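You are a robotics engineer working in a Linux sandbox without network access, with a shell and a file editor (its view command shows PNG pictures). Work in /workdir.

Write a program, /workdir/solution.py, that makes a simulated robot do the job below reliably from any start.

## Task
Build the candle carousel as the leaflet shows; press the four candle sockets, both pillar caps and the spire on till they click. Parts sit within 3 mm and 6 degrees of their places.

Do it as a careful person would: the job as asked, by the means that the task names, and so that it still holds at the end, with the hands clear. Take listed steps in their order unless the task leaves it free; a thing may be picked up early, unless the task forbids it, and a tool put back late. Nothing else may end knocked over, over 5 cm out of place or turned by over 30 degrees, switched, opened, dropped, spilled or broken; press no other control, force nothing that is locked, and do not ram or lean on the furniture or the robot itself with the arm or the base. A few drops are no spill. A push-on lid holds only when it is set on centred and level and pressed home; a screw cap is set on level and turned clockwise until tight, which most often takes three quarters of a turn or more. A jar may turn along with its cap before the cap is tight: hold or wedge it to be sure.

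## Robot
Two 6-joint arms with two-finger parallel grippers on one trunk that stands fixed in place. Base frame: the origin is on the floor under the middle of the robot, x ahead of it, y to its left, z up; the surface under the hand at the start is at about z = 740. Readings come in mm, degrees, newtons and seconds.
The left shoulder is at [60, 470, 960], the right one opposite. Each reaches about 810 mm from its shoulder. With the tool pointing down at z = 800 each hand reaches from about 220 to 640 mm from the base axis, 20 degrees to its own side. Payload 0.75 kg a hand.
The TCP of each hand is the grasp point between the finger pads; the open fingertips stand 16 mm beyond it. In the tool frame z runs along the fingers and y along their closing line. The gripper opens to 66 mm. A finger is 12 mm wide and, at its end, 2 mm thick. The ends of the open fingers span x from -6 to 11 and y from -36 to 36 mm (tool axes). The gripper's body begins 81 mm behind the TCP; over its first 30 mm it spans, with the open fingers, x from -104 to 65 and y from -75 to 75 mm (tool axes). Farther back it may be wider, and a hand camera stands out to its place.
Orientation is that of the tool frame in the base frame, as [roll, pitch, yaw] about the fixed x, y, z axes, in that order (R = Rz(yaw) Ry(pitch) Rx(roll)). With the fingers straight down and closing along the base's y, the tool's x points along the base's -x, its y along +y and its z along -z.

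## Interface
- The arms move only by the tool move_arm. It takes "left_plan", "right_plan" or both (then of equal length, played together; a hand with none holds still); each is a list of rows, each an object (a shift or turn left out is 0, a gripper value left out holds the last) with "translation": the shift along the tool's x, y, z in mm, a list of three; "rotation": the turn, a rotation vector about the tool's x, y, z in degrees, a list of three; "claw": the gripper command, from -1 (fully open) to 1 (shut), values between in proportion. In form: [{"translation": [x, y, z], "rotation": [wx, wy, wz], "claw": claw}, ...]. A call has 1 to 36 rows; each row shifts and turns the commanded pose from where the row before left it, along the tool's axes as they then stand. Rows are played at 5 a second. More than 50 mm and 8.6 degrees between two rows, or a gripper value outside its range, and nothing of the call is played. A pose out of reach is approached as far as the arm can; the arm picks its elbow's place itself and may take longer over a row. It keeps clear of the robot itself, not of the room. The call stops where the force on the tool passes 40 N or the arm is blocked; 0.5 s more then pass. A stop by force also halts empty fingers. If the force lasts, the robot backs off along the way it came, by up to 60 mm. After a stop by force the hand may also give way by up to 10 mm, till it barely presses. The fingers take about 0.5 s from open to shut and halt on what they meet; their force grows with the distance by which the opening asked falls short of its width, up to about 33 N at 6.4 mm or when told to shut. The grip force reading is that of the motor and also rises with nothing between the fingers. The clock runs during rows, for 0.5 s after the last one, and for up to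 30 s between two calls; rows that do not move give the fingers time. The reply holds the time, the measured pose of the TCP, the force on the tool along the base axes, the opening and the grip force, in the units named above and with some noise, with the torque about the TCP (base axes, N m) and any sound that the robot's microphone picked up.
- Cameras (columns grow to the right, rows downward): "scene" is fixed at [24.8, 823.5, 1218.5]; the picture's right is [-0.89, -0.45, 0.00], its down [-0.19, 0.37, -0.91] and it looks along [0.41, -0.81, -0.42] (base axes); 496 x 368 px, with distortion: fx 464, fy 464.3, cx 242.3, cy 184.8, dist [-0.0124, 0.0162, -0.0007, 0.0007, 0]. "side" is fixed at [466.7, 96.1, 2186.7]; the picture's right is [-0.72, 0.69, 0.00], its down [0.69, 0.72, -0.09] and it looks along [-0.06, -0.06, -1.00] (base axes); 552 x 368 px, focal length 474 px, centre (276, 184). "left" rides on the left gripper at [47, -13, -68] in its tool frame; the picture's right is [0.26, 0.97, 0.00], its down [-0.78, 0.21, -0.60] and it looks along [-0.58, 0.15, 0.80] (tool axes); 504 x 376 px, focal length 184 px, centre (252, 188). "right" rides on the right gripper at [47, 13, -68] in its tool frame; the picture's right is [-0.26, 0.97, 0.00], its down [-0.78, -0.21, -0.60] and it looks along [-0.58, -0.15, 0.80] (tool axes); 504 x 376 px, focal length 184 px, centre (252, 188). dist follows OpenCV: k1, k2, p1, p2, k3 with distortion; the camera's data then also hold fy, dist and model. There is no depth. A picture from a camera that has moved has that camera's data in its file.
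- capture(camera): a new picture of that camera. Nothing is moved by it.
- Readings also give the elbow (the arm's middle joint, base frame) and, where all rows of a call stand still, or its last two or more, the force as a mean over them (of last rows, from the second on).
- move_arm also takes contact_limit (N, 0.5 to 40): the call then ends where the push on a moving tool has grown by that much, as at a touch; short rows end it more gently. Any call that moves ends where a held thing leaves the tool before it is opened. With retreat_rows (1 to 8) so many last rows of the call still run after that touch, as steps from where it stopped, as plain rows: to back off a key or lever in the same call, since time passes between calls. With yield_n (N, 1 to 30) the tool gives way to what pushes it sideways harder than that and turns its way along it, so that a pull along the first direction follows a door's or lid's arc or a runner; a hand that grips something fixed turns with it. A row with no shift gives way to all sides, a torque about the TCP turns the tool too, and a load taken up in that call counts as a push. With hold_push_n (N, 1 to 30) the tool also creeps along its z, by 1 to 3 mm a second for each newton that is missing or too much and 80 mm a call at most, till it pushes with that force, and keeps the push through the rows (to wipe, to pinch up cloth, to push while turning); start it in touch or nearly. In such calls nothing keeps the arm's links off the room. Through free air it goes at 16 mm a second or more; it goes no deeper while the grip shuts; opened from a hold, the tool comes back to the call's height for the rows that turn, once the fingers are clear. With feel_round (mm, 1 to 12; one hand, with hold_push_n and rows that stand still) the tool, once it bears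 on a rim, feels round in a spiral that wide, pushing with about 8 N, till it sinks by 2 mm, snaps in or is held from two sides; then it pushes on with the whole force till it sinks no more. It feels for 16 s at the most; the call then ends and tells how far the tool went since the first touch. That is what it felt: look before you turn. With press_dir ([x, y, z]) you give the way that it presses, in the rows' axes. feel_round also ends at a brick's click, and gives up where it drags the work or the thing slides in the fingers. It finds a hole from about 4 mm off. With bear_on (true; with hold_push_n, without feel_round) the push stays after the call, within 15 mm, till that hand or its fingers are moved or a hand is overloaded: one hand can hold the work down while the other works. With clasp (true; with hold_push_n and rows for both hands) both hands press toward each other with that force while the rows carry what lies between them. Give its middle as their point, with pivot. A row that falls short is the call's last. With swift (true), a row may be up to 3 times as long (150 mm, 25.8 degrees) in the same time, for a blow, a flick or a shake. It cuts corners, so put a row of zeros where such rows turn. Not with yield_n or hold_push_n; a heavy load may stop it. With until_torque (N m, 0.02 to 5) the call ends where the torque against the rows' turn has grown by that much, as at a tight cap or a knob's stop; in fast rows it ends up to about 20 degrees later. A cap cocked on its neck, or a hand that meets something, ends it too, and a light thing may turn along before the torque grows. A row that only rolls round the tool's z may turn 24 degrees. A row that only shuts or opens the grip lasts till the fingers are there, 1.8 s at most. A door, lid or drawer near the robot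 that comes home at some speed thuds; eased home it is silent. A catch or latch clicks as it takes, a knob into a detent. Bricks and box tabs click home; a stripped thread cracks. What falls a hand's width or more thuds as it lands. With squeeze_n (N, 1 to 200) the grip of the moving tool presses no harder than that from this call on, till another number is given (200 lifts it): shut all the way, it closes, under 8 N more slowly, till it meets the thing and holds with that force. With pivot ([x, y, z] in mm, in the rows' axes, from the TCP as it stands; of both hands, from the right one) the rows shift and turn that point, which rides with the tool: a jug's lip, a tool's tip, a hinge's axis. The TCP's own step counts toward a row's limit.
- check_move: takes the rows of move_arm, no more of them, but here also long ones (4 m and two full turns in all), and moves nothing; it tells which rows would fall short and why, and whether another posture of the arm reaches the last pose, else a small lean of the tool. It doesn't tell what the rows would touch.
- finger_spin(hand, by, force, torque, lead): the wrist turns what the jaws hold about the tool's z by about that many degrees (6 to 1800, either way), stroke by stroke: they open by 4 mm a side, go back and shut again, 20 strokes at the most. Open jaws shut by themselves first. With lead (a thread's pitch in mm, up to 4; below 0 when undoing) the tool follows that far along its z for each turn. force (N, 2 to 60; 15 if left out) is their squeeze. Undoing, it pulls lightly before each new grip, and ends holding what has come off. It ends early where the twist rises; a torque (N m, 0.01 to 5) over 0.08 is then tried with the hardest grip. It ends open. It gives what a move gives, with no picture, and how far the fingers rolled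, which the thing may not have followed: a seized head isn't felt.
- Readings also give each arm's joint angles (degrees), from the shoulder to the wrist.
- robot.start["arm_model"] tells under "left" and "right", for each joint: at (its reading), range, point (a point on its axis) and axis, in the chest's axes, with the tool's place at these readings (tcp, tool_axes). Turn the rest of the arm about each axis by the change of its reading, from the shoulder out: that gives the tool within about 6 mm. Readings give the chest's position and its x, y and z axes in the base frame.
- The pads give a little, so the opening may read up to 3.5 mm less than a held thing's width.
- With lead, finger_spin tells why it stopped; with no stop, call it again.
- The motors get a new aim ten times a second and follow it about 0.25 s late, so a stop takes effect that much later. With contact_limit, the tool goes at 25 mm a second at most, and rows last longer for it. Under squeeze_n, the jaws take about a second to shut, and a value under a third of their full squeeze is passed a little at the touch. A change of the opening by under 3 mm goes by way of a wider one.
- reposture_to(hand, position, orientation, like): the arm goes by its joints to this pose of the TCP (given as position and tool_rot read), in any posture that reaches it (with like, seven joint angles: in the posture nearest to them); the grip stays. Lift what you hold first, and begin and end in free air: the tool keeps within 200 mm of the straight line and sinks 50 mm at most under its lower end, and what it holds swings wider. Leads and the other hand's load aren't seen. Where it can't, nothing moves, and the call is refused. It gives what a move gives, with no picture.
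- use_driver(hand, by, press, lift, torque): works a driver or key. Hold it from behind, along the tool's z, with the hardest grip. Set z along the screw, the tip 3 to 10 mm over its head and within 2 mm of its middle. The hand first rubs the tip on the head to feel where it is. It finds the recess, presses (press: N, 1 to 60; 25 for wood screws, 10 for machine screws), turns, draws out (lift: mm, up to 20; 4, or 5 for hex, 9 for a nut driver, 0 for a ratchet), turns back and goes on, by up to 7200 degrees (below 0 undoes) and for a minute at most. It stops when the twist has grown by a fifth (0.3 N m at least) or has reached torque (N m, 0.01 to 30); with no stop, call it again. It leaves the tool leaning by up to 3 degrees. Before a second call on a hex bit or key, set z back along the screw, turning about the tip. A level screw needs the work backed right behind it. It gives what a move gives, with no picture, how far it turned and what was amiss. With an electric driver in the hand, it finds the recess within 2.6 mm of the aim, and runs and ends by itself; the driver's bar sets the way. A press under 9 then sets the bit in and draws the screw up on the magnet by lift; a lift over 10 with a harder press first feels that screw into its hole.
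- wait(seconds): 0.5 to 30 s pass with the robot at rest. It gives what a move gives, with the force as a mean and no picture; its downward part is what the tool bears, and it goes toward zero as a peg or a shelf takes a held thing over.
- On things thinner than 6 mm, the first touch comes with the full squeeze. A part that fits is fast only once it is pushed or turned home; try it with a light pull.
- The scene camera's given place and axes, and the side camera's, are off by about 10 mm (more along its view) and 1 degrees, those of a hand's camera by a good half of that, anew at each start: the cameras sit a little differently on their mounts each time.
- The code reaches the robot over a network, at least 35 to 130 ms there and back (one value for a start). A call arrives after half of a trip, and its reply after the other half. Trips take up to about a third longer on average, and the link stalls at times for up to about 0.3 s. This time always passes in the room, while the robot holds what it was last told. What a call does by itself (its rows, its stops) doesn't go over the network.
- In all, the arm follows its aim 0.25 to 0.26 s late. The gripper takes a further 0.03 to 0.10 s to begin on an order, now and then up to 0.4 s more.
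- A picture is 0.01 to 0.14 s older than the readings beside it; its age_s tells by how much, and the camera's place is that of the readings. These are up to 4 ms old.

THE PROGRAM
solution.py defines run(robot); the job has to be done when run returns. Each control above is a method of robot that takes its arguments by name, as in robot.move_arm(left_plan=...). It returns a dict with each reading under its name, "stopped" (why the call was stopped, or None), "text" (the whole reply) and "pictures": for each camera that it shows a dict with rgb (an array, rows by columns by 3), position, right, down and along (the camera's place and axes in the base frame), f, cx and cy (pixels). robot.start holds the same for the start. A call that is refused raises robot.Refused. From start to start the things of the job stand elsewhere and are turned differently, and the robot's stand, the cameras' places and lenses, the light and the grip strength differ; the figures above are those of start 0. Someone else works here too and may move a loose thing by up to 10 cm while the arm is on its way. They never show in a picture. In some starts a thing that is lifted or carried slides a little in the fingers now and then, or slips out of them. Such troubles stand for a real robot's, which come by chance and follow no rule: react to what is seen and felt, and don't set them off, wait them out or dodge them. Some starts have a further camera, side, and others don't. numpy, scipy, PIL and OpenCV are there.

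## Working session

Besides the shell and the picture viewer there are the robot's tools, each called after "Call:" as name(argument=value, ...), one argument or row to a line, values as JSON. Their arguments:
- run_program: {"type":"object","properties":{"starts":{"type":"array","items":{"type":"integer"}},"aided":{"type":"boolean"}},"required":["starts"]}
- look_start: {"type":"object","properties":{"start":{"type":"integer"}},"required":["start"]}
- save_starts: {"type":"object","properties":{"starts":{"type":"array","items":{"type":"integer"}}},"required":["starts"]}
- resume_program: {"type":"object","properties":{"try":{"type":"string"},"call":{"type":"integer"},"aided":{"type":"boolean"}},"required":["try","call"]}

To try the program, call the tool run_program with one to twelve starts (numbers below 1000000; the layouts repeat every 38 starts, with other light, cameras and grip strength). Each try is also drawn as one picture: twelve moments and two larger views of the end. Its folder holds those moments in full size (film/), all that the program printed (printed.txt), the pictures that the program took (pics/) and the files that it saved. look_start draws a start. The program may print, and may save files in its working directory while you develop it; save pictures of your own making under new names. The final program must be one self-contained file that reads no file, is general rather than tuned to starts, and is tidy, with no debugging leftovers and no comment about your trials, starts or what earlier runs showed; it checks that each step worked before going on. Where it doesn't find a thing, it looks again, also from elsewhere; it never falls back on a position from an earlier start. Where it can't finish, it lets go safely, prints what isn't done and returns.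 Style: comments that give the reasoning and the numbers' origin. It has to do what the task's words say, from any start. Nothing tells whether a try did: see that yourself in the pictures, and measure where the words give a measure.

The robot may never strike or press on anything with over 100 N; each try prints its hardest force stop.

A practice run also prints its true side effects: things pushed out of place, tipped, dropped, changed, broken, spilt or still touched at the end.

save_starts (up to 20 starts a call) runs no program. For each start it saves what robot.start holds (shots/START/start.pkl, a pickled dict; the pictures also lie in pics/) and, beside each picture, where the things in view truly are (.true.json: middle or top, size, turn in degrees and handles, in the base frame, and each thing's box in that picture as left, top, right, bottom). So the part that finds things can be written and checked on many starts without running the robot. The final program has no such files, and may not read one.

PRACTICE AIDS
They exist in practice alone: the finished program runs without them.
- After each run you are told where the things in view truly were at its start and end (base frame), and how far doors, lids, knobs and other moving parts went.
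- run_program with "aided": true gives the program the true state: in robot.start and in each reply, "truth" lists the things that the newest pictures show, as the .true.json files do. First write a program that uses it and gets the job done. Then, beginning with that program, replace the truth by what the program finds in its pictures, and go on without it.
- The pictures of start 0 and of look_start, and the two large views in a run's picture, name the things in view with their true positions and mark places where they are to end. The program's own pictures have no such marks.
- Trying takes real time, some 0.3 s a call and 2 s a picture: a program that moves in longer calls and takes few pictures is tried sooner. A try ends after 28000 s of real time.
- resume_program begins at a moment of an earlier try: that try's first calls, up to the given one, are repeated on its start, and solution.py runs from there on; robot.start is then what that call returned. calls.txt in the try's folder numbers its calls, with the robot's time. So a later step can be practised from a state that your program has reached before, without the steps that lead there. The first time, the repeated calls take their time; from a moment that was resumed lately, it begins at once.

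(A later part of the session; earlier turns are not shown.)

```bash
cd /workdir; cat src/p9_job.py dev/tail.py dev/trace.py dev/mk.sh dev/sum.sh dev/ed.py
```

```text
# ---------------------------------------------------------------------------
# The job.
# ---------------------------------------------------------------------------
HAND_OVER_COST = 4.0  # what a further take and put counts against an awkward direct move


def costs_of(ways):
    return np.array([cost for cost, _ in ways])


def ghost_carousel(pose):
    """The carousel's tall parts as they will stand on a base at this pose."""
    return ([Thing(BASE, pose), Thing(TURNTABLE, pose @ lift(9.0)), Thing(BAR, pose @ lift(140.0))]
            + [Thing(PILLAR, pose @ shift(hole - 14 * UP)) for hole in PILLAR_HOLES]
            + [Thing(CANDLE, pose @ shift(hole + 3 * UP)) for hole in SOCKET_HOLES])


class Builder(Handler):
    def cheapest_move(self, parts, seats, ghosts=()):
        """(cost, arm, part, grasp, seat) of the easiest way to bring one of the parts to one of the seats."""
        shape, moves = parts[0].shape, [(np.inf, None, None, None, None)]
        for arm in self.arms:
            takes = np.array([costs_of(self.ways_to_take(arm, part)) for part in parts]) + costs_of(grasps(shape))
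            for seat in seats if takes.min() < np.inf else ():
                totals = takes + costs_of(self.ways_to_put(arm, shape, seat, ghosts))
                index, grasp = np.unravel_index(totals.argmin(), totals.shape)
                moves.append((totals.min(), arm, parts[index], grasp, seat))
        return min(moves, key=lambda move: move[0])

    def table_spots(self, shape, costs, ghosts=(), count=8):
        """Seats on free table top, where a map of costs over GRID is lowest."""
        room = cv2.distanceTransform((~taken_by([*self.things, *ghosts]) & (self.depth > 0)).astype(np.uint8),
                                     cv2.DIST_L2, 5) * CELL
        half, seats = int(shape.radius / CELL) + 2, []
        for yaw in np.arange(0, 180, 45) * DEG if shape is BAR else [None]:
            gaps = cv2.erode(room, footprint(carry(turn(2, yaw or 0), shape.skin), -half * CELL, (2 * half + 1,) * 2))
            totals = np.where(gaps > 22, costs + (45 / gaps.clip(1, 70)) ** 2, np.inf)
            for _ in range(count if yaw is None else count // 2):
                spot = GRID.reshape(-1, 3)[totals.argmin()]
                if totals.min() < np.inf:
                    seats.append(Seat([], spot, 0, yaw))
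                totals[norm(GRID - spot) < 50] = np.inf
        return seats

    def reaches(self):
        """Per arm, a map over GRID of the distance from its shoulder."""
        return np.array([norm((GRID - shoulder(arm.side))[..., :2]) for arm in self.arms])

    def set_aside(self, part, ghosts):
        """Moves a loose part to an easy spot among the others, clear of the ghosts."""
        costs = ((self.reaches().min(0) - 430) / 110) ** 2 + norm(GRID - origin(part.pose)) / 300
        costs[abs(GRID[..., 1] - origin(self.base.pose)[1]) > 480] = np.inf  # other people's things lie out there
        spots = self.table_spots(part.shape, costs, ghosts)
        cost, arm, _, grasp, seat = self.cheapest_move([part], spots, ghosts)
        TRACE("ASIDE", part.shape.name, origin(part.pose), cost, arm and (arm.side, grasp, seat.mouth))
        if arm is None:
            raise Trouble(f"the {part.shape.name} cannot be moved out of the way")
        self.move(arm, part, grasp, seat)

    def choose_station(self):
        """Where to build: near both shoulders, on the table, past the racks and past few parts."""
        start = origin(self.base.pose)
        spots = GRID[::2, ::2][(self.depth[::2, ::2] > 115) & (abs(GRID[::2, ::2, 1]) < 150)]
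        spots = np.r_[[start], spots[spots[:, 0] < start[0]]]
        farther = np.maximum(*(norm((spots - shoulder(side))[:, :2]) for side in SIDES))
        lengths = norm(spots - start)
        costs = ((farther - 570).clip(0) / 30) ** 2 + lengths / 200 + (lengths > 0)
        swept = {}
        for thing in self.things:
            if thing is not self.base and not thing.support:
                rim = (thing.skin - start)[:, :2]
                along = (unit(spots - start)[:, :2] @ rim.T).clip(0, lengths[:, None])
                gaps = norm(rim - along[..., None] * unit(spots - start)[:, None, :2]).min(1) - BASE.radius
                swept[thing] = gaps < min(20, gaps[0] - 4)
                costs += np.where(swept[thing], np.inf if thing.shape in STOCK else 1.5, 0)
        best = costs.argmin()
        return spots[best], [thing for thing in swept if swept[thing][best]]

    def prepare(self):
        """Draws the base to where both hands reach all of it, after moving parts out of the way.

        In the way is also a part that the growing carousel would keep the hands from.
        """
        station, parts = self.choose_station()
        TRACE("STATION", origin(self.base.pose), station, yaw_of(self.base.pose) / DEG)
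        ghosts = ghost_carousel(standing(station, yaw_of(self.base.pose)))
        for part in self.things:
            if part.shape in LOOSE_PARTS and part.shape is not BUSH and part not in parts:
                now, later = (min(costs_of(self.ways_to_take(arm, part, extra)).min() for arm in self.arms)
                              for extra in ((), ghosts))
                if later > now + HAND_OVER_COST:
                    parts.append(part)
        ghosts += [Thing(BASE, shift(spot)) for spot in np.linspace(origin(self.base.pose), station, 5)]
        for part in sorted(parts, key=lambda part: -part.shape.height):
            self.set_aside(part, ghosts)
        if norm(station - origin(self.base.pose)) > 15:
            self.draw_base(station)

    def draw_base(self, station):
        """Slides the base over the table with the shut fingers in its middle hole."""
        def plan(arm):
            hands = np.concatenate([hand_attitude(np.arange(0, 360, 10) * DEG, tilt) for tilt in TILTS])
            space = Space(arm.side, 0, [thing for thing in self.things if thing is not self.base])
            way = station - origin(self.base.pose)
            return space.best(shift(carry(self.base.pose, 20 * UP)) @ hands @ shift(-tips), 3 * hands[:, 2, 2], (0, 25),
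                              judge=lambda pose: sum(space.best(shift([k * way]) @ pose)[0] for k in (0.3, 0.6, 1)))

        tips = np.array([5.0, 0.0, 14.0])
        arm = min(self.arms, key=lambda arm: plan(arm)[0])
        if plan(arm)[1] is None:
            raise Trouble("no hand reaches the middle of the base")
        self.rest(self.other(arm))
        self.inspect(arm, self.base, plan(arm)[1])
        arm.set_opening(0)
        self.travel(arm, lift(HOVER) @ plan(arm)[1], 12)
        if not self.measure(self.base, [self.picture(arm)], 3):
            raise Lost(self.base)
        arm.grip = shift(tips)
        hole = Seat([self.base], 18 * UP, 5)
        arm.settle(tips, hole.mouth + 5 * UP, 2)
        if self.lower(arm, hole) > 2:
            raise Lost(self.base)
        way = (station - origin(self.base.pose)) * [1, 1, 0]
        goal = shift(way + 5 * unit(way) + UP) @ arm.pose  # the fingers have 5 mm of play in the hole
        arm.follow(arm.line_to(goal, 4))
        arm.follow(arm.line_to(shift(origin(goal - arm.pose) * [1, 1, 0]) @ goal, 3, goal))
        self.relocate(self.base, shift((way - origin(goal - arm.pose)) * [1, 1, 0]) @ self.base.pose)
        TRACE("  dragged", origin(goal - arm.pose))
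        self.rise(arm, 30)
        self.inspect(arm, self.base, arm.pose)
        TRACE("DRAWN", origin(self.base.pose), yaw_of(self.base.pose) / DEG)

    def occupant(self, seat):
        """The part that stands in a seat, if any."""
        for part in self.things:
            if part.seat and (part.seat.hosts, *part.seat.local) == (seat.hosts, *seat.local) and part.seat.depth == seat.depth:
                return part

    def waysides(self, shape):
        """Seats in which a part can stand while it changes hands or grasps."""
        if shape in LOOSE_PARTS:
            return self.table_spots(shape, (self.reaches().max(0) - 500).clip(0) ** 2 / 100 ** 2)
        if shape is CANDLE:
            seats = [Seat([thing], 26 * UP, HANDLING[shape].depth) for thing in self.things if thing.shape is SOCKET]
        else:
            seats = [Seat([self.base], hole, HANDLING[shape].depth) for hole in PILLAR_HOLES if shape is not TURNTABLE]
        return [seat for seat in seats if not self.occupant(seat)]

    def first_leg(self, parts, seat, limit):
        """The first of two moves that bring a part to a seat for less than limit, or None."""
        shape, chosen = parts[0].shape, None
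        for wayside in self.waysides(shape):
            if norm(wayside.mouth - seat.mouth) > 10:
                cost = HAND_OVER_COST + self.cheapest_move([Thing(shape, wayside.poses()[0])], [seat])[0]
                if cost < limit:
                    move = self.cheapest_move(parts, [wayside])
                    if cost + move[0] < limit:
                        limit, chosen = cost + move[0], move
        return chosen

    def turn_table(self, turntable, angle):
        """Turns the turntable by its spindle, by the angle or as far toward it as one stroke goes."""
        steps, strokes = max(round(abs(angle) / (10 * DEG)), 1), []
        for arm in self.arms:
            space = Space(arm.side, HANDLING[TURNTABLE].width + FINGER_ROOM,
                          [thing for thing in self.things if thing is not turntable])
            for _, hand in grasps(TURNTABLE):
                poses = (like_poses(turntable) @ hand)[::1 if angle > 0 else -1]
                costs = np.array([space.best(pose[None], rise=(0, 30))[0] for pose in poses] * 2)
                strokes += [(costs[i:i + n + 1].max() + 0.4 * (steps - n), arm, poses[i], n)
                            for i in range(len(poses)) for n in range(1, min(steps, 12) + 1)]
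        cost, arm, pose, steps = min(strokes, key=lambda stroke: stroke[0])
        TRACE("TURN", angle / DEG, cost, arm.side, steps)
        if cost == np.inf:
            raise Trouble("no hand can turn the turntable")
        self.rest(self.other(arm))
        hand = inverse(turntable.pose) @ pose
        view = self.inspect(arm, turntable, pose)
        self.grab(arm, turntable, turntable.pose @ hand, view)
        shares = (1 - np.cos(np.linspace(0, np.pi, 3 * steps + 3)[1:])) / 2
        turns = turntable.pose @ turn(2, np.sign(angle) * steps * 10 * DEG * shares) @ inverse(turntable.pose)
        arm.follow(backward(arm.side, turns @ arm.pose))
        for thing in [turntable] + self.riders(turntable):
            thing.pose = turns[-1] @ thing.pose
        self.let_go(arm, TURNTABLE)

    def advance(self, shape, seats):
        """Makes one move toward filling one of the seats."""
        parts = [thing for thing in self.things if thing.shape is shape and not thing.built]
        # The seat farthest from the parts' own arm comes first, while the near ones are still free.
        side = min(SIDES, key=lambda side: sum(norm(part.middle - shoulder(side)) for part in parts))
        seats = sorted(seats, key=lambda seat: -norm(seat.mouth - shoulder(side)))
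        move = self.cheapest_move(parts, seats if shape is TREE else seats[:1])
        if shape is TREE and move[0] > 5:
            turntable = seats[0].hosts[0]
            angle = wrap(bearing(shoulder(side) - turntable.middle) - bearing(seats[-1].mouth - turntable.middle))
            if abs(angle) > 25 * DEG:
                return self.turn_table(turntable, angle)
        if move[0] > HAND_OVER_COST + 2:
            move = self.first_leg(parts, seats[-1 if shape is TREE else 0], move[0]) or move
        cost, arm, part, grasp, seat = move
        if arm is None:
            raise Trouble(f"no hand can bring a {shape.name} to its place")
        TRACE("MOVE", shape.name, arm.side, "cost", cost, "grasp", grasp, origin(part.pose), seat.mouth, "final" if seat in seats else "relay")
        self.move(arm, part, grasp, seat, HANDLING[shape].clicks and seat in seats)
        part.built = seat in seats
        TRACE("PLACED", shape.name, origin(part.pose) - seat.home, lean(part.pose) / DEG, "t", arm.reply["clock"], TRUTH(part))

    def move(self, arm, part, grasp, seat, clicks=False):
        self.take(arm, part, grasp)
        while arm.held:
            try:
                self.put(arm, seat, clicks)
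            except Trouble as trouble:
                if not arm.held:
                    raise
                self.recover(trouble)

    def built(self, shape):
        return [thing for thing in self.things if thing.shape is shape and thing.built]

    def leaflet(self):
        """The leaflet's steps 2 to 11, as a shape and the hosts and mouths of its places."""
        base = [self.base]
        yield SOCKET, [(base, hole) for hole in SOCKET_HOLES]
        yield BUSH, [(base, BASE.height * UP)]
        yield TURNTABLE, [(self.built(BUSH), BUSH.height * UP)]
        yield TREE, [(self.built(TURNTABLE), hole) for hole in TREE_HOLES]
        yield PILLAR, [(base, hole) for hole in PILLAR_HOLES]
        yield CANDLE, [([socket], SOCKET.height * UP) for socket in self.built(SOCKET)]
        yield BAR, [(self.built(PILLAR), PILLAR.height * UP)]
        yield CAP, [([pillar], PILLAR.height * UP) for pillar in self.built(PILLAR)]
        yield FAN, [(self.built(TURNTABLE), TURNTABLE.height * UP)]
        yield SPIRE, [(self.built(TURNTABLE), TURNTABLE.height * UP)]

    def open_step(self):
        """The shape and the empty seats of the first step that is not done, or None."""
        for shape, places in self.leaflet():
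            seats = [Seat(hosts, mouth, HANDLING[shape].depth) for hosts, mouth in places]
            if shape is BAR:
                seats[0].entry = Seat(self.built(TURNTABLE), TURNTABLE.height * UP, 30, seats[0].yaw)
            seats = [seat for seat in seats if not (self.occupant(seat) and self.occupant(seat).built)]
            if seats:
                return shape, seats

    def look_around(self, place):
        """Pictures of the table around a place, from high up, by each free hand."""
        views = []
        for arm in self.arms:
            for _ in range(0 if arm.held or norm((place - shoulder(arm.side))[:2]) > 800 else 2):
                def sameness(eyes, postures):
                    earlier = [origin(view.pose) for view in views] + [origin(arm.pose)]
                    return -cdist(eyes, earlier).min(1).clip(0, 200) / 50 - 6 * unit(eyes - place)[:, 2]

                points = [*place[:2], TABLE] + np.r_[ring(100, 15, 8), ring(35, 15, 4)]
                views.append(self.look_from(arm, self.viewpoint(arm, points, 300, sameness, 30)))
        return views

    def still_there(self, thing, views):
        """False where the views ought to show a thing, and do not."""
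        near = best_views(thing, views, self.things)
        if sum(len(view.outline(thing, self.things, 3.5)[1]) for view in near) < 25:
            return True
        return self.measure(thing, near, 4)

    def reconcile(self, views):
        """Brings the places of the things in line with some new views."""
        for carrier in [thing for thing in self.things if thing.shape in (BASE, *STOCK)]:
            if not self.still_there(carrier, views):
                group = [carrier] + self.riders(carrier)
                found = find(carrier.shape, standing_attitudes(carrier.shape), views,
                             [thing for thing in self.things if thing not in group],
                             norm(GRID - origin(carrier.pose)) < 140, 2)
                for _, seen in found[:1]:
                    yaw = yaw_of(carrier.pose) + wrap(yaw_of(seen.pose) - yaw_of(carrier.pose), np.pi)
                    self.relocate(carrier, standing(origin(seen.pose), yaw))
                    self.measure(carrier, best_views(carrier, views, self.things), 6)
        for part in list(self.things):
            loose = part.shape in HANDLING and not part.built and all(arm.held is not part for arm in self.arms)
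            if loose and not self.still_there(part, views):
                self.things.remove(part)
                self.missing.append(part)
        for part in list(self.missing):
            found = find(part.shape, standing_attitudes(part.shape), views, self.things, IN_REACH & (self.depth > 0))
            if found:
                self.missing.remove(part)
                self.things.append(found[0][1])
                TRACE("FOUND", part.shape.name, origin(part.pose), origin(found[0][1].pose), found[0][0])

    def recover(self, trouble):
        """Takes the hands back after a step went wrong, and looks for what is lost."""
        TRACE("TROUBLE", trouble, "t", max(arm.reply["clock"] for arm in self.arms))
        self.patience -= 1
        if self.patience < 0:
            raise GiveUp(str(trouble))
        for arm in self.arms:
            if not arm.held and 3 < arm.opening < 25:
                arm.set_opening(arm.opening + FINGER_ROOM, 4)
            if origin(arm.pose)[2] < SURVEY_HEIGHT - 30:
                self.rise(arm, 30)
        for arm in sorted(self.arms, key=lambda arm: bool(arm.held)):
            if not arm.held:
                self.rest(arm)
        if isinstance(trouble, Lost):
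            views = []
            for _ in range(3):
                views += self.look_around((self.missing + [trouble.thing])[0].middle)
                self.reconcile(views)
                if not self.missing:
                    return
            raise GiveUp("not to be found: " + ", ".join(part.shape.name for part in self.missing))

    def build(self):
        while self.open_step():
            try:
                if not self.prepared:
                    self.prepare()
                    self.prepared = True
                self.advance(*self.open_step())
                self.patience = 4
            except Trouble as trouble:
                self.recover(trouble)
        for arm in self.arms:
            self.rest(arm)

import io, base64, zlib
_M = open("moves.pkl", "wb"); _CALLS = [0]; _B = [None]
_play = Arm.play
def _logged(self, aims, opening=None):
    import sys
    before = self.aim, self.reading, self.slack
    try: _play(self, aims, opening)
    finally:
        f = sys._getframe(1)
        pickle.dump(dict(side=self.side, by=f.f_code.co_name, by2=f.f_back.f_code.co_name, before=before, aims=np.array(aims), reading=self.reading, way=self.way,
            errors=self.errors, t=self.reply["clock"], w=self.opening, force=self.reply[self.side + "_force"], free=f.f_locals.get("free"), held=self.held and self.held.shape.name), _M); _M.flush()
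Arm.play = _logged
class _Counting:
    def __init__(self, robot): self._r = robot
    def __getattr__(self, name):
        a = getattr(self._r, name)
        if name in ("move_arm", "capture", "reposture_to", "wait"):
            def call(**k):
                _CALLS[0] += 1
                return a(**k)
            return call
        return a
class _P(pickle.Pickler):
    def persistent_id(self, o):
        if isinstance(o, Shape): return [k for k, v in globals().items() if v is o][0]
        if isinstance(o, _Counting): return "_ROBOT"
        if isinstance(o, type) and o.__name__ in ("Builder", "Arm", "Thing", "Seat"): return o.__name__
        if isinstance(o, (Calibration, View)): return "_NONE"
class _U(pickle.Unpickler):
    def persistent_load(self, k): return globals()[k]
_NONE = None
_advance = Builder.advance
def _checkpointed(self, *a):
    f = io.BytesIO(); _P(f).dump(self)
    open("state_%d.txt" % _CALLS[0], "wb").write(base64.b64encode(zlib.compress(f.getvalue())))
    TRACE("STATE", _CALLS[0], "real", time.time() - _T0, "cpu", time.process_time())
    return _advance(self, *a)
Builder.advance = _checkpointed
_T0 = time.time()
def run(robot):
    global _ROBOT
    _ROBOT = robot = _Counting(robot)
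    try:
        if "_STATE" in globals():
            b = _U(io.BytesIO(zlib.decompress(base64.b64decode(_STATE)))).load(); _CALLS[0] = _AT
            for arm in b.arms: arm.read(robot.start)
        else:
            b = Builder(robot); b.get_bearings()
        b.build()
        print("done")
    except Exception:
        TRACE("".join(l for l in traceback.format_exc().splitlines(True) if not l.startswith("    ")))
        print(traceback.format_exc()[-100:])
import pickle, time, traceback
_T = open("trace.txt", "w"); _L = open("log.pkl", "wb"); _N = [0]; _TRUTH = [[]]
def _fmt(a):
    if isinstance(a, np.ndarray): return "[" + " ".join("%.1f" % x for x in a.ravel()) + "]"
    if isinstance(a, (float, np.floating)): return "%.2f" % a
    return str(a)
def TRACE(*a):
    _T.write(" ".join(_fmt(x) for x in a) + "\n"); _T.flush()
def SNAP(b, arm, reply):
    p = reply["pictures"][arm.side]; _TRUTH[0] = reply.get("truth") or []
    TRACE("  #%d" % _N[0], arm.side); _N[0] += 1
    pickle.dump(dict(h=arm.side, cam={k: p[k] for k in ("f", "cx", "cy")}, reading={a.side: a.reading for a in b.arms},
        w={a.side: a.opening for a in b.arms}, errors={a.side: a.errors for a in b.arms}, truth=reply.get("truth"),
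        grip={a.side: a.held and (b.things.index(a.held), a.grip) for a in b.arms}, t=max(a.reply["clock"] for a in b.arms),
        things=[(t.shape.name, t.pose) for t in b.things]), _L); _L.flush()

def TRUTH(part):
    c = [t for t in _TRUTH[0] if part.shape.name in t["name"]]
    if not c: return ""
    t = min(c, key=lambda t: np.abs(part.middle - t["centre"]).sum())
    return "truth %s z %s tilt %s" % (t["centre"][:2], t["foot_top_z"], t["tilt"])
cv2.setNumThreads(1)

#!/bin/bash
# dev/mk.sh [RUN CALL]: dev build; with RUN CALL the checkpoint is embedded for resume_program
cd /workdir; cat src/p0_head.py dev/trace.py $(LC_ALL=C ls src/p*.py | grep -v p0_) dev/tail.py > solution.py
if [ -n "$1" ]; then echo "_AT = $2; _STATE = '$(cat runs/$1/state_$2.txt)'" >> solution.py; fi
python -m py_compile solution.py
#!/bin/bash
# short summary of a run's trace
awk '/^MOVE|^ASIDE/{s=$0; sub(/ \[.*/,"",s); printf "\n%s", s; next} /lowered/{printf " L%.0f", $2; next} /HEARD/{printf " %s", $2; next} /^  #/{n=$1; next} /^TROUBLE|^FOUND|^TURN|GiveUp|Error/{printf "\n  !%s %s", n, substr($0,1,130); next} /^PLACED/{s=$0; sub(/^[^[]*/,"",s); sub(/truth \[[^]]*\]/,"",s); printf " %s %s", n, s}' /workdir/runs/$1/trace.txt; echo
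def sub(f,a,b):
    f=[g for g in __import__('glob').glob('/workdir/src/*.py')+__import__('glob').glob('/workdir/dev/*.py') if f in g.split('/')[-1]][0]
    s=open(f).read(); assert s.count(a)==1,(f,a,s.count(a)); open(f,'w').write(s.replace(a,b))
def between(f,a,b,new):
    f=[g for g in __import__('glob').glob('/workdir/src/*.py') if f in g.split('/')[-1]][0]
    s=open(f).read(); assert s.count(a)==1,(f,a,s.count(a)); i=s.index(a); j=s.index(b,i+len(a)) if b else len(s); open(f,'w').write(s[:i]+new+s[j:])
```

```bash
cd /workdir; ls runs runs/014_start12 | head -80; dev/sum.sh 014_start12; dev/sum.sh 014_start7
```

```text
runs:
002_start1
004_start0
005_start0
006_start0
007_start0
008_start0
008_start15
008_start18
008_start20
008_start23
008_start4
009_start38
010_start0
011_start0
011_start1
011_start2
011_start3
011_start4
011_start5
012_start1
012_start12
012_start13
012_start2
012_start21
012_start25
012_start27
012_start30
012_start35
012_start5
012_start7
012_start9
013_start0
013_start12
013_start3
013_start7
014_start0
014_start12
014_start20
014_start3
014_start5
014_start7
015_start0

runs/014_start12:
calls.txt
film
film.png
log.pkl
moves.pkl
pics
printed.txt
solution.py
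state_1000.txt
state_1037.txt
state_107.txt
state_1170.txt
state_141.txt
state_177.txt
state_259.txt
state_302.txt
state_341.txt
state_390.txt
state_472.txt
state_509.txt
state_545.txt
state_583.txt
state_636.txt
state_673.txt
state_711.txt
state_767.txt
state_825.txt
state_862.txt
state_964.txt
trace.txt
 L6
  !#26 TROUBLE the base is not where it was t 196.90 L7
MOVE candle socket left cost 2.84 grasp 3 L5 snap #42 [-0.4 -0.1 0.7] 3.85 t 332.50  z [750.0, 776.0] tilt 0
MOVE candle socket left cost 1.95 grasp 1 L4 snap #51 [-0.2 0.1 -0.0] 0.40 t 400.30  z [750.0, 776.0] tilt 0
MOVE candle socket left cost 2.17 grasp 1 L1 L-1 L-1 L2 snap #72 [-0.7 -0.1 0.4] 0.35 t 513.50  z [750.0, 776.0] tilt 0
MOVE candle socket left cost 1.81 grasp 0 L5 snap #83 [0.3 0.3 0.4] 2.28 t 582.40  z [750.0, 777.0] tilt 2
MOVE bush right cost 1.24 grasp 1 L10 #92 [0.3 -0.0 4.2] 0.57 t 648.90  z [748.0, 768.0] tilt 0
MOVE turntable right cost 0.62 grasp 2 L-1 L10 #103 [0.7 0.7 4.5] 0.27 t 726.60  z [757.0, 948.0] tilt 0
MOVE tree left cost 3.65 grasp 4 L1 L2 L9 #126 [0.2 0.3 0.1] 0.63 t 847.10  z [774.0, 826.0] tilt 0
MOVE tree right cost 3.94 grasp 4 L9 #135 [-1.1 3.2 -1.1] 1.00 t 913.10  z [774.0, 826.0] tilt 0
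MOVE tree right cost 4.33 grasp 5 L7 #146 [-0.5 0.1 -0.1] 0.24 t 973.30  z [774.0, 826.0] tilt 0
MOVE pillar right cost 4.03 grasp 5 L14 #155 [0.7 -0.0 -0.7] 0.52 t 1044.60  z [745.0, 893.0] tilt 0
MOVE pillar right cost 0.84 grasp 2 L-2 L13 #170 [-0.3 -0.8 3.2] 0.06 t 1123.50  z [745.0, 893.0] tilt 0
MOVE candle left cost 1.10 grasp 1 L17 #177 [-0.7 0.1 -1.9] 2.43 t 1187.50  z [761.0, 835.0] tilt 3
MOVE candle right cost 1.79 grasp 3 L16 #186 [0.2 -0.3 -0.5] 1.59 t 1257.80  z [761.0, 834.0] tilt 1
MOVE candle left cost 2.00 grasp 1 L2 L15 #197 [3.7 -3.9 -0.6] 0.78 t 1346.50  z [761.0, 834.0] tilt 1
MOVE candle left cost 1.58 grasp 1 L1 L16 #212 [0.4 1.1 -1.2] 1.26 t 1435.90  z [761.0, 834.0] tilt 0
MOVE candle left cost 1.53 grasp 1 L16 #221 [-0.7 -0.4 -2.3] 1.71 t 1496.20  z [761.0, 834.0] tilt 1
MOVE cross bar right cost 2.74 grasp 1 L2 L2 L36 L12 #249 [2.4 0.3 6.7] 1.87 t 1631.60  z [874.0, 905.0] tilt 7
MOVE pillar cap right cost 2.87 grasp 1 snap L12 #256 [-0.0 -0.7 -0.5] 1.43 t 1688.10 
MOVE pillar cap left cost 6.89 grasp 1 snap L10 #263 [0.8 -0.1 -0.2] 3.69 t 1757.50 
MOVE fan left cost 1.07 grasp 2 L3 L3 L2 L2
  !#286 TROUBLE the fan does not go in t 1867.10 L2 L42 #297 [0.6 -0.8 -0.4] 0.27 t 1930.00  z [908.0, 940.0] tilt 0
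MOVE spire right cost 1.65 grasp 2 snap L10 #306 [-1.9 0.2 -3.1] 1.59 t 1998.90 

ASIDE tree L-1
ASIDE spire L1
ASIDE pillar cap L1 L5
  !#33 TROUBLE the base is not where it was t 327.30 L6
MOVE candle socket left cost 3.14 grasp 3 L4 snap #53 [-0.2 -0.2 1.0] 4.32 t 469.30  z [750.0, 776.0] tilt 0
MOVE candle socket left cost 2.13 grasp 1 L-0 snap L8 #66 [-0.6 0.4 0.0] 0.08 t 548.20  z [750.0, 776.0] tilt 0
MOVE candle socket left cost 1.75 grasp 1 L2 snap #75 [-0.3 0.1 0.4] 0.62 t 609.50  z [750.0, 776.0] tilt 0
MOVE candle socket left cost 1.59 grasp 1 L4 snap #84 [0.1 -0.0 0.6] 2.48 t 674.50  z [750.0, 778.0] tilt 3
MOVE bush right cost 1.62 grasp 2 L10 #93 [0.2 -0.3 3.7] 0.44 t 736.40  z [748.0, 768.0] tilt 0
MOVE turntable right cost 0.80 grasp 3 L11 #102 [1.2 1.0 5.3] 0.51 t 799.00  z [757.0, 948.0] tilt 0
MOVE tree left cost 3.99 grasp 4 L1 L9 #113 [-0.1 -0.2 -1.9] 1.12 t 890.60  z [774.0, 826.0] tilt 0
MOVE tree right cost 3.41 grasp 4 L8 #120 [-0.4 0.2 0.3] 0.79 t 957.80  z [774.0, 826.0] tilt 0
MOVE tree right cost 4.11 grasp 5 L11 #127 [1.6 0.9 0.9] 1.59 t 1021.80  z [774.0, 826.0] tilt 0
MOVE pillar right cost 3.49 grasp 5 L13 #136 [0.1 -0.1 3.1] 0.28 t 1090.20  z [745.0, 893.0] tilt 0
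MOVE pillar right cost 0.85 grasp 2 L2 L1 L12 #151 [-0.7 -0.9 1.5] 0.21 t 1178.70  z [745.0, 893.0] tilt 0
MOVE candle left cost 1.28 grasp 1 L3 L15 #162 [-0.2 1.1 -1.3] 2.60 t 1259.00  z [761.0, 835.0] tilt 2
MOVE candle right cost 3.69 grasp 4 L-5 L15 #173 [0.9 0.1 -0.4] 2.56 t 1343.00  z [761.0, 835.0] tilt 2
MOVE candle left cost 1.86 grasp 2 L16 #180 [0.6 -1.0 -1.3] 0.96 t 1408.50  z [761.0, 834.0] tilt 0
MOVE candle left cost 2.76 grasp 3 L15 #189 [0.1 -0.2 -0.6] 0.58 t 1474.60  z [761.0, 834.0] tilt 1
MOVE candle left cost 1.28 grasp 1 L3 L16 #204 [-0.7 0.9 -2.0] 2.15 t 1555.80  z [761.0, 835.0] tilt 2
MOVE cross bar right cost 3.36 grasp 4 L37 L19 #220 [-0.4 1.9 0.6] 1.76 t 1648.80  z [875.0, 885.0] tilt 0
MOVE pillar cap right cost 1.66 grasp 1 L1 L-1 L-2 L-4
  !#237 TROUBLE the pillar cap does not go in t 1746.70 snap L6 #244 [0.4 -0.1 3.7] 2.20 t 1784.40 
MOVE pillar cap left cost 1.08 grasp 1 snap L11 #253 [0.6 -1.1 2.3] 0.06 t 1849.00 
MOVE fan left cost 0.90 grasp 2 L42 #262 [0.5 -0.6 -1.4] 0.32 t 1926.80  z [908.0, 940.0] tilt 0
MOVE spire right cost 2.32 grasp 3 L3 snap pop #275 [-0.8 2.5 2.0] 0.15 t 2001.40 
```

View /workdir/runs/014_start12/film.png

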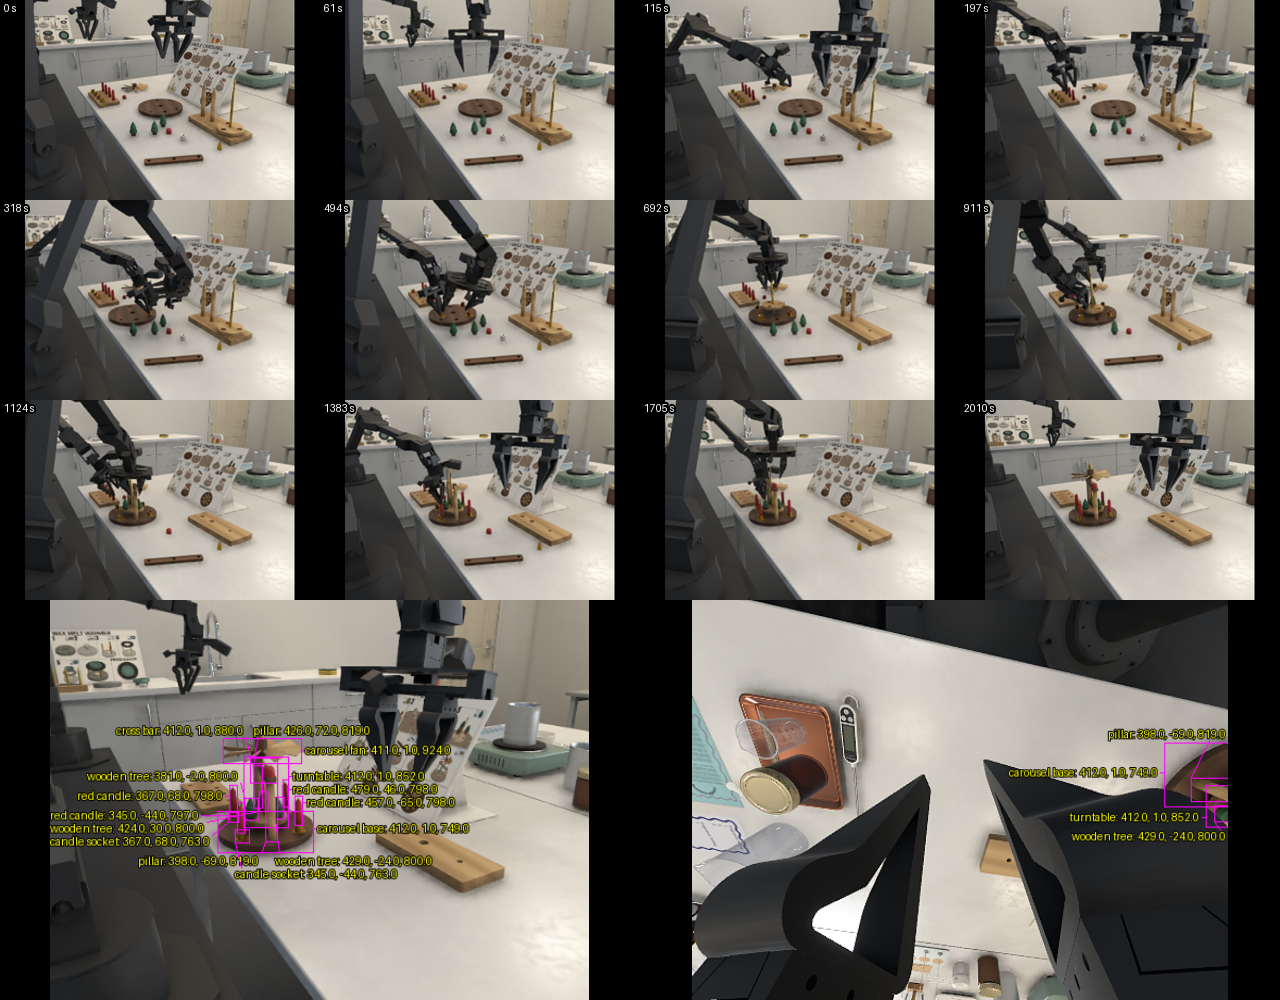

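```bash
cd /workdir; cat tmp/t6.py; echo ------; cat tmp/t7.py; echo -----; cat tmp/t9.py; echo ----; cat dev/lab.py dev/show.py
```

```text
import sys,re,numpy as np
# per lower(): path of (radial, tangential, z) relative to the mouth
run,name=sys.argv[1:3]; on=False; rows=[]
v=lambda s:np.array(s.split(),float)
for l in open(f'/workdir/runs/{run}/trace.txt'):
    B=re.findall(r'\[([-\d. ]+)\]',l)
    if l.startswith('MOVE'):
        on=name in l; m=v(B[-1]); r=m[:2]-[60,470 if ' left ' in l else -470]; r/=np.hypot(*r); R=np.array([r,[-r[1],r[0]]])
        if on: print(l[:50],'r',round(np.hypot(*(m[:2]-[60,470 if ' left ' in l else -470]))))
    if not on: continue
    if 'gauge' in l: rows=[]; g=l.split('lean')[1].split()[0]
    if 'inch' in l: rows.append((v(B[0]),v(B[2])))
    if 'lowered' in l:
        z=v(B[0])[2]; out=[]
        for w,ms in rows[::-1]:
            out.append('%.1f,%.1f@%.1f'%(*(R@-ms[:2]),z)); z-=w[2]-ms[2]
        print('  lean',g,' '.join(out[::-1][-12:][:9]))
------
from seq import *
from scipy.optimize import least_squares
np.set_printoptions(precision=2)
S=sequences('014_*')
F=[s[0] for s in S if abs(s[0]['reading']-s[0]['aims'][-1]-trailing(s[0]['reading'],s[0]['way'])).max()<1.1*DEG and joint_room(s[0]['reading'])>3*DEG and s[0]['by2']=='travel']
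Q=np.array([f['reading'] for f in F]); W=np.array([f['way'] for f in F]); Y=np.array([f['reading']-f['aims'][-1] for f in F])/DEG
def feats(Q):
    T=forward('left',Q*[0,1,1,1,1,1]); return np.stack([1+0*Q[...,1],np.sin(Q[...,1]+.2),np.sin(Q[...,1]+Q[...,2]),T[...,0,2]],-1)
X=feats(Q); print(len(F), 'of', len([s for s in S if s[0]['by2']=='travel']),X.mean(0),X.std(0))
for j in range(6):
    A=np.c_[X,-X*W[:,j:j+1]]
    R=least_squares(lambda b:np.r_[A@b-Y[:,j],.3*b],np.zeros(8),loss='soft_l1',f_scale=.15)
    old=Y[:,j]-np.array([trailing(q,w)[j] for q,w in zip(Q,W)])/DEG
    print(j,R.x[:4],R.x[4:],'new %.2f old %.2f'%(1.48*np.median(abs(A@R.x-Y[:,j])),1.48*np.median(abs(old))))
S=[s[:9] for s in S if len(s)>2 and abs(s[0]['reading']-s[0]['aims'][-1]-trailing(s[0]['reading'],s[0]['way'])).max()<.9*DEG and joint_room(s[0]['reading'])>3*DEG and s[:9][-1]['t']-s[0]['t']<30]
def test(width,creep,learn,shift_other,first=1):
    E=[]
    for s in S:
        f=s[0]; q=f['reading']; w=width(q)*DEG; c=f['reading']-f['aims'][-1]+first*w*f['way']; sl=np.array([c-w,c+w])
        J=jacobian('left',q*[0,1,1,1,1,1],origin(forward('left',q*[0,1,1,1,1,1]))-30*UP)[:3]
        for m in s[1:]:
            lo,hi=sl+m['aims'][-1]-m['before'][1]
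            p=np.clip(creep*(lo+hi)/2*min((m['t']-f['t'])/1.2,3),lo,hi); f=m
            dq=m['reading']-m['before'][1]; E.append(np.r_[J@(dq-p),(dq-p)/DEG])
            lag=m['reading']-m['aims'][-1]; moved=(dq*BOTH_WAYS>.06*DEG+creep*w)|((sl-lag)*BOTH_WAYS>0)
            d=np.where(moved,lag-sl,0)*learn; sl=sl+d+shift_other*d[::-1]
    E=np.array(E); return np.percentile(abs(E),75,axis=0)
w0=lambda q:np.diff(trailing(q,BOTH_WAYS),axis=0)[0]/2/DEG
w1=lambda q:np.array([.14,feats(q)@[.31,.64,-.3,.64],.45,.15,.22,.15])
w2=lambda q:np.array([.14,w0(q)[1],.45,.15,.22,.15])
cr=np.array([.2,.02,.25,.05,.3,.3])
for n,a in dict(now=(w0,0,1,0),w1=(w1,0,1,0),w2=(w2,0,1,0),creep=(w2,cr,1,0),half=(w2,cr,.6,0),both=(w2,cr,.6,1),b5=(w2,cr,.6,.5),cr5=(w2,cr/2,.6,.5),b4=(w2,cr,.4,.5),f=(w2,cr,.6,.5,1.3),w1b=(w1,cr,.6,.5)).items(): print(n,test(*a))
-----
from seq import *
np.set_printoptions(precision=1)
for d in sorted(glob.glob('/workdir/runs/'+sys.argv[1])):
    bad={}
    for m in moves(os.path.basename(d)):
        if m['by']!='follow': continue
        e=(m['reading']-m['aims'][-1]-trailing(m['reading'],m['way']))/DEG; s=m['side']
        b=(abs(e)>[1,2.5,2,1.7,1.7,1.7]).any()
        if b and not bad.get(s): print(d[-7:],m['t'],s[0],m['by2'],'err',e,'q',m['reading']/DEG,'lo',(m['aims'].min(0)/DEG)[2:].round(),'hi',(m['aims'].max(0)/DEG)[2:].round())
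        if not b and bad.get(s): print('   ok at',m['t'],s[0])
        bad[s]=b
----
"""offline helpers: from lab import *"""
import os; os.environ['OMP_NUM_THREADS']='1'; os.environ['OPENBLAS_NUM_THREADS']='1'
import glob,pickle,sys,time
for _f in sorted(glob.glob('/workdir/src/p*.py')): exec(compile(open(_f).read(),_f,'exec'))
np.set_printoptions(precision=2,suppress=True,linewidth=200)
def TRACE(*a): print(*[('%.2f'%x if isinstance(x,float) else x) for x in a])
class FA:
    def __init__(s,side,errors=None): s.side=side; s.errors=np.zeros(12) if errors is None else errors; s.reading=np.array([0,0,90,0,90,0.])*DEG; s.opening=66; s.held=None; s.grip=None
    q=Arm.q; pose=Arm.pose; mirrored=Arm.mirrored
    clicked=False
    def read(s,r): Arm.read(s,r)
def arms0():
    return {'left':FA('left',np.r_[np.array([-0.551,0.133,0.039,0.532,-1.469,0.675])*DEG,-4.4,1.15,1.0,0,0,0]),
            'right':FA('right',np.r_[np.array([0.122,-0.026,0.591,-0.53,-0.914,1.23])*DEG,-.87,2.64,.73,np.array([-.52,-.36,.06])*DEG])}
def view_of(e,arms):
    for s,a in arms.items():
        if 'reading' in e: a.reading=e['reading'][s]; a.opening=e['w'][s]
        elif 'q' in e: a.reading=e['q'][s]-arms0()[s].errors[:6]; a.opening=e['w'][s]
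        else: a.read(e['last'])
    return View(arms[e['h']],e['pics'][e['h']],list(arms.values()))
def draw(view,things,others=None,size=480,around=None,half=None,text=''):
    P=[view.outline(t,others if others is not None else things) for t in things]
    U=[view.trace(t.pose,p[0])[0] for t,p in zip(things,P)]
    if around is None:
        u=U[0] if len(U[0]) else np.array([[0,0],[504,376]]); c=(u.min(0)+u.max(0))/2; h=half or np.ptp(u,axis=0).max()/2*1.15+6
    else: c=view.project(np.array(around,float)) if len(around)==3 else np.array(around,float); h=half
    s=size/(2*h); A=np.array([[-s,0,size/2+s*c[0]],[0,-s,size/2+s*c[1]]])
    im=cv2.warpAffine((255*(view.rgb[...,::-1]/255)**.75).astype(np.uint8),A,(size,size),flags=cv2.INTER_CUBIC)
    for k,u in enumerate(U):
        for x in u@A[:,:2].T+A[:,2]: cv2.circle(im,(int(x[0]*4),int(x[1]*4)),4,[(255,255,0),(255,0,255),(0,255,0),(255,80,0)][k%4],-1,cv2.LINE_AA,2)
    cv2.putText(im,text,(4,14),0,.45,(0,0,255)); return im
def sheet(ims,cols,out='/workdir/tmp/a.png'):
    ims=list(ims)
    while len(ims)%cols: ims.append(ims[0]*0)
    cv2.imwrite(out,np.vstack([np.hstack(ims[k:k+cols]) for k in range(0,len(ims),cols)]))
def fitshape(make,x0,groups,sig=3.,vd=(.4,.12),iters=4,reach=2,verbose=True):
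    """groups: list of (thing, views, doubt6[, others]); returns params (last = edge bias px is printed only)"""
    x=np.array(x0,float); n=len(x); init=[g[0].pose.copy() for g in groups]
    for it in range(iters):
        sh=make(*x); alt=[make(*(x+.25*e)) for e in np.eye(n)]
        H=np.diag(np.r_[np.ones(n)/np.square(sig),1e6]); g=H@np.r_[x0-x,0]; R=[]
        for (t,V,d,*O),p0 in zip(groups,init):
            O=O[0] if O else []
            t.shape=sh
            for v in V: v.recalibrate()
            fit({t:(p0,0*UP,d)},V,O,(reach+1,reach),vd); rows=[];res=[];W=[]
            for k,v in enumerate(V):
                s,w,_=v.outline(t,O,1.5)
                if len(w)<3: continue
                u,nn=v.trace(t.pose,s); off,cl=v.nearest_edges(u,nn,reach); J=np.zeros((len(u),n+7+6*len(V)))
                for j,a in enumerate(alt):
                    u2,n2=v.trace(t.pose,v.outline(Thing(a,t.pose),[],.4)[0])
                    D=((u[:,None]-u2)**2).sum(2)+30*(1-nn@n2.T); m=D.argmin(1); J[:,j]=((u2[m]-u)*(n2[m]+nn)/2).sum(1)/.25; cl=cl*(D.min(1)<1.5)
                P=carry(t.pose,s[0]); sl=((v.project(P+.01*np.eye(3)[:,None])-u)*nn).sum(2).T/.01; J[:,n]=1
                J[:,n+1:n+7]=np.c_[sl,np.cross(P-origin(t.pose),sl)]; J[:,n+7+6*k:n+13+6*k]=np.c_[sl,np.cross(P-origin(v.pose),sl)]
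                rows.append(J);res.append(off);W.append(w*cl/(1+(off/(.4*reach))**2)**2/.36)
            J=np.vstack(rows);r=np.concatenate(res);W=np.concatenate(W); R.append(r[W>.1])
            A=J.T@(J*W[:,None])+np.diag(np.r_[np.zeros(n+1),np.maximum(d,1e-5)**-2.,np.tile(np.repeat([vd[0],vd[1]*DEG],3),len(V))**-2.]); b=J.T@(W*r)
            S=np.linalg.solve(A[n+1:,n+1:],np.c_[A[n+1:,:n+1],b[n+1:]]); H+=A[:n+1,:n+1]-A[:n+1,n+1:]@S[:,:-1]; g+=b[:n+1]-A[:n+1,n+1:]@S[:,-1]
        x+=np.linalg.solve(H,g)[:n]; H2=H.copy(); H2[n,n]-=1e6-1
    if verbose: print(sh.name,x,'+-',np.sqrt(np.diag(inverse(H)))[:n],'mad %.3f'%np.median(abs(np.concatenate(R))),'bias %.2f'%np.linalg.solve(H2,g)[n])
    for g in groups: g[0].shape=make(*x)
    return x
SH={s.name:s for s in list(globals().values()) if isinstance(s,Shape)}
def load(run):
    d=glob.glob(f'/workdir/runs/{run}')[0]; f=open(d+'/log.pkl','rb'); L=[]
    try:
        while True: L.append(pickle.load(f))
    except EOFError: pass
    P=sorted([p for p in glob.glob(d+'/pics/*.png') if not os.path.basename(p).startswith('000_')],key=lambda p:int(os.path.basename(p).split('_')[0]))
    assert len(P)==len(L),(len(P),len(L))
    for e,p in zip(L,P): e['file']=p
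    return L
def vw(e,arms=None):
    if arms is None: arms={s:FA(s,e['errors'][s]) for s in SIDES}
    for s,a in arms.items(): a.reading=e['reading'][s]; a.opening=e['w'][s]
    return View(arms[e['h']],dict(e['cam'],rgb=cv2.imread(e['file'])[...,::-1]),list(arms.values()))
def things_of(e): return [Thing(SH[n],p) for n,p in e['things']]
def truth(start):
    import json
    return json.load(open(f'/workdir/shots/{start%38}/pics/000_scene.true.json'))['things']
def moves(run):
    f=open(glob.glob(f'/workdir/runs/{run}')[0]+'/moves.pkl','rb'); L=[]
    try:
        while True: L.append(pickle.load(f))
    except EOFError: return L
"""show.py RUN NAME HALF pics... : crops around the held (or the named, nearest to the gripper) thing with the model drawn"""
import sys; sys.path.insert(0,'/workdir/dev')
from lab import *
L=load(sys.argv[1]); name=sys.argv[2]; half=float(sys.argv[3]); ims=[]; N=[int(n) for n in sys.argv[4:]]
for n in N:
    e=L[n]; v=vw(e); T=things_of(e); tips=[origin(forward(s,e['reading'][s]+e['errors'][s][:6])) for s in SIDES]
    t=min([t for t in T if name in t.shape.name],key=lambda t:min(norm(t.middle-p) for p in tips))
    c=carry(t.pose,float(os.environ.get('Z',0))*UP)
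    ims.append(draw(v,[] if os.environ.get('BARE') else [t]+[o for o in T if o is not t and norm((o.middle-c)[:2])<90],T,size=int(os.environ.get('S',320)),around=c,half=half*v.focal/norm(c-origin(v.pose)),text='%d %s'%(n,e['h'])))
sheet(ims,min(len(N),int(os.environ.get('C',4))))
```

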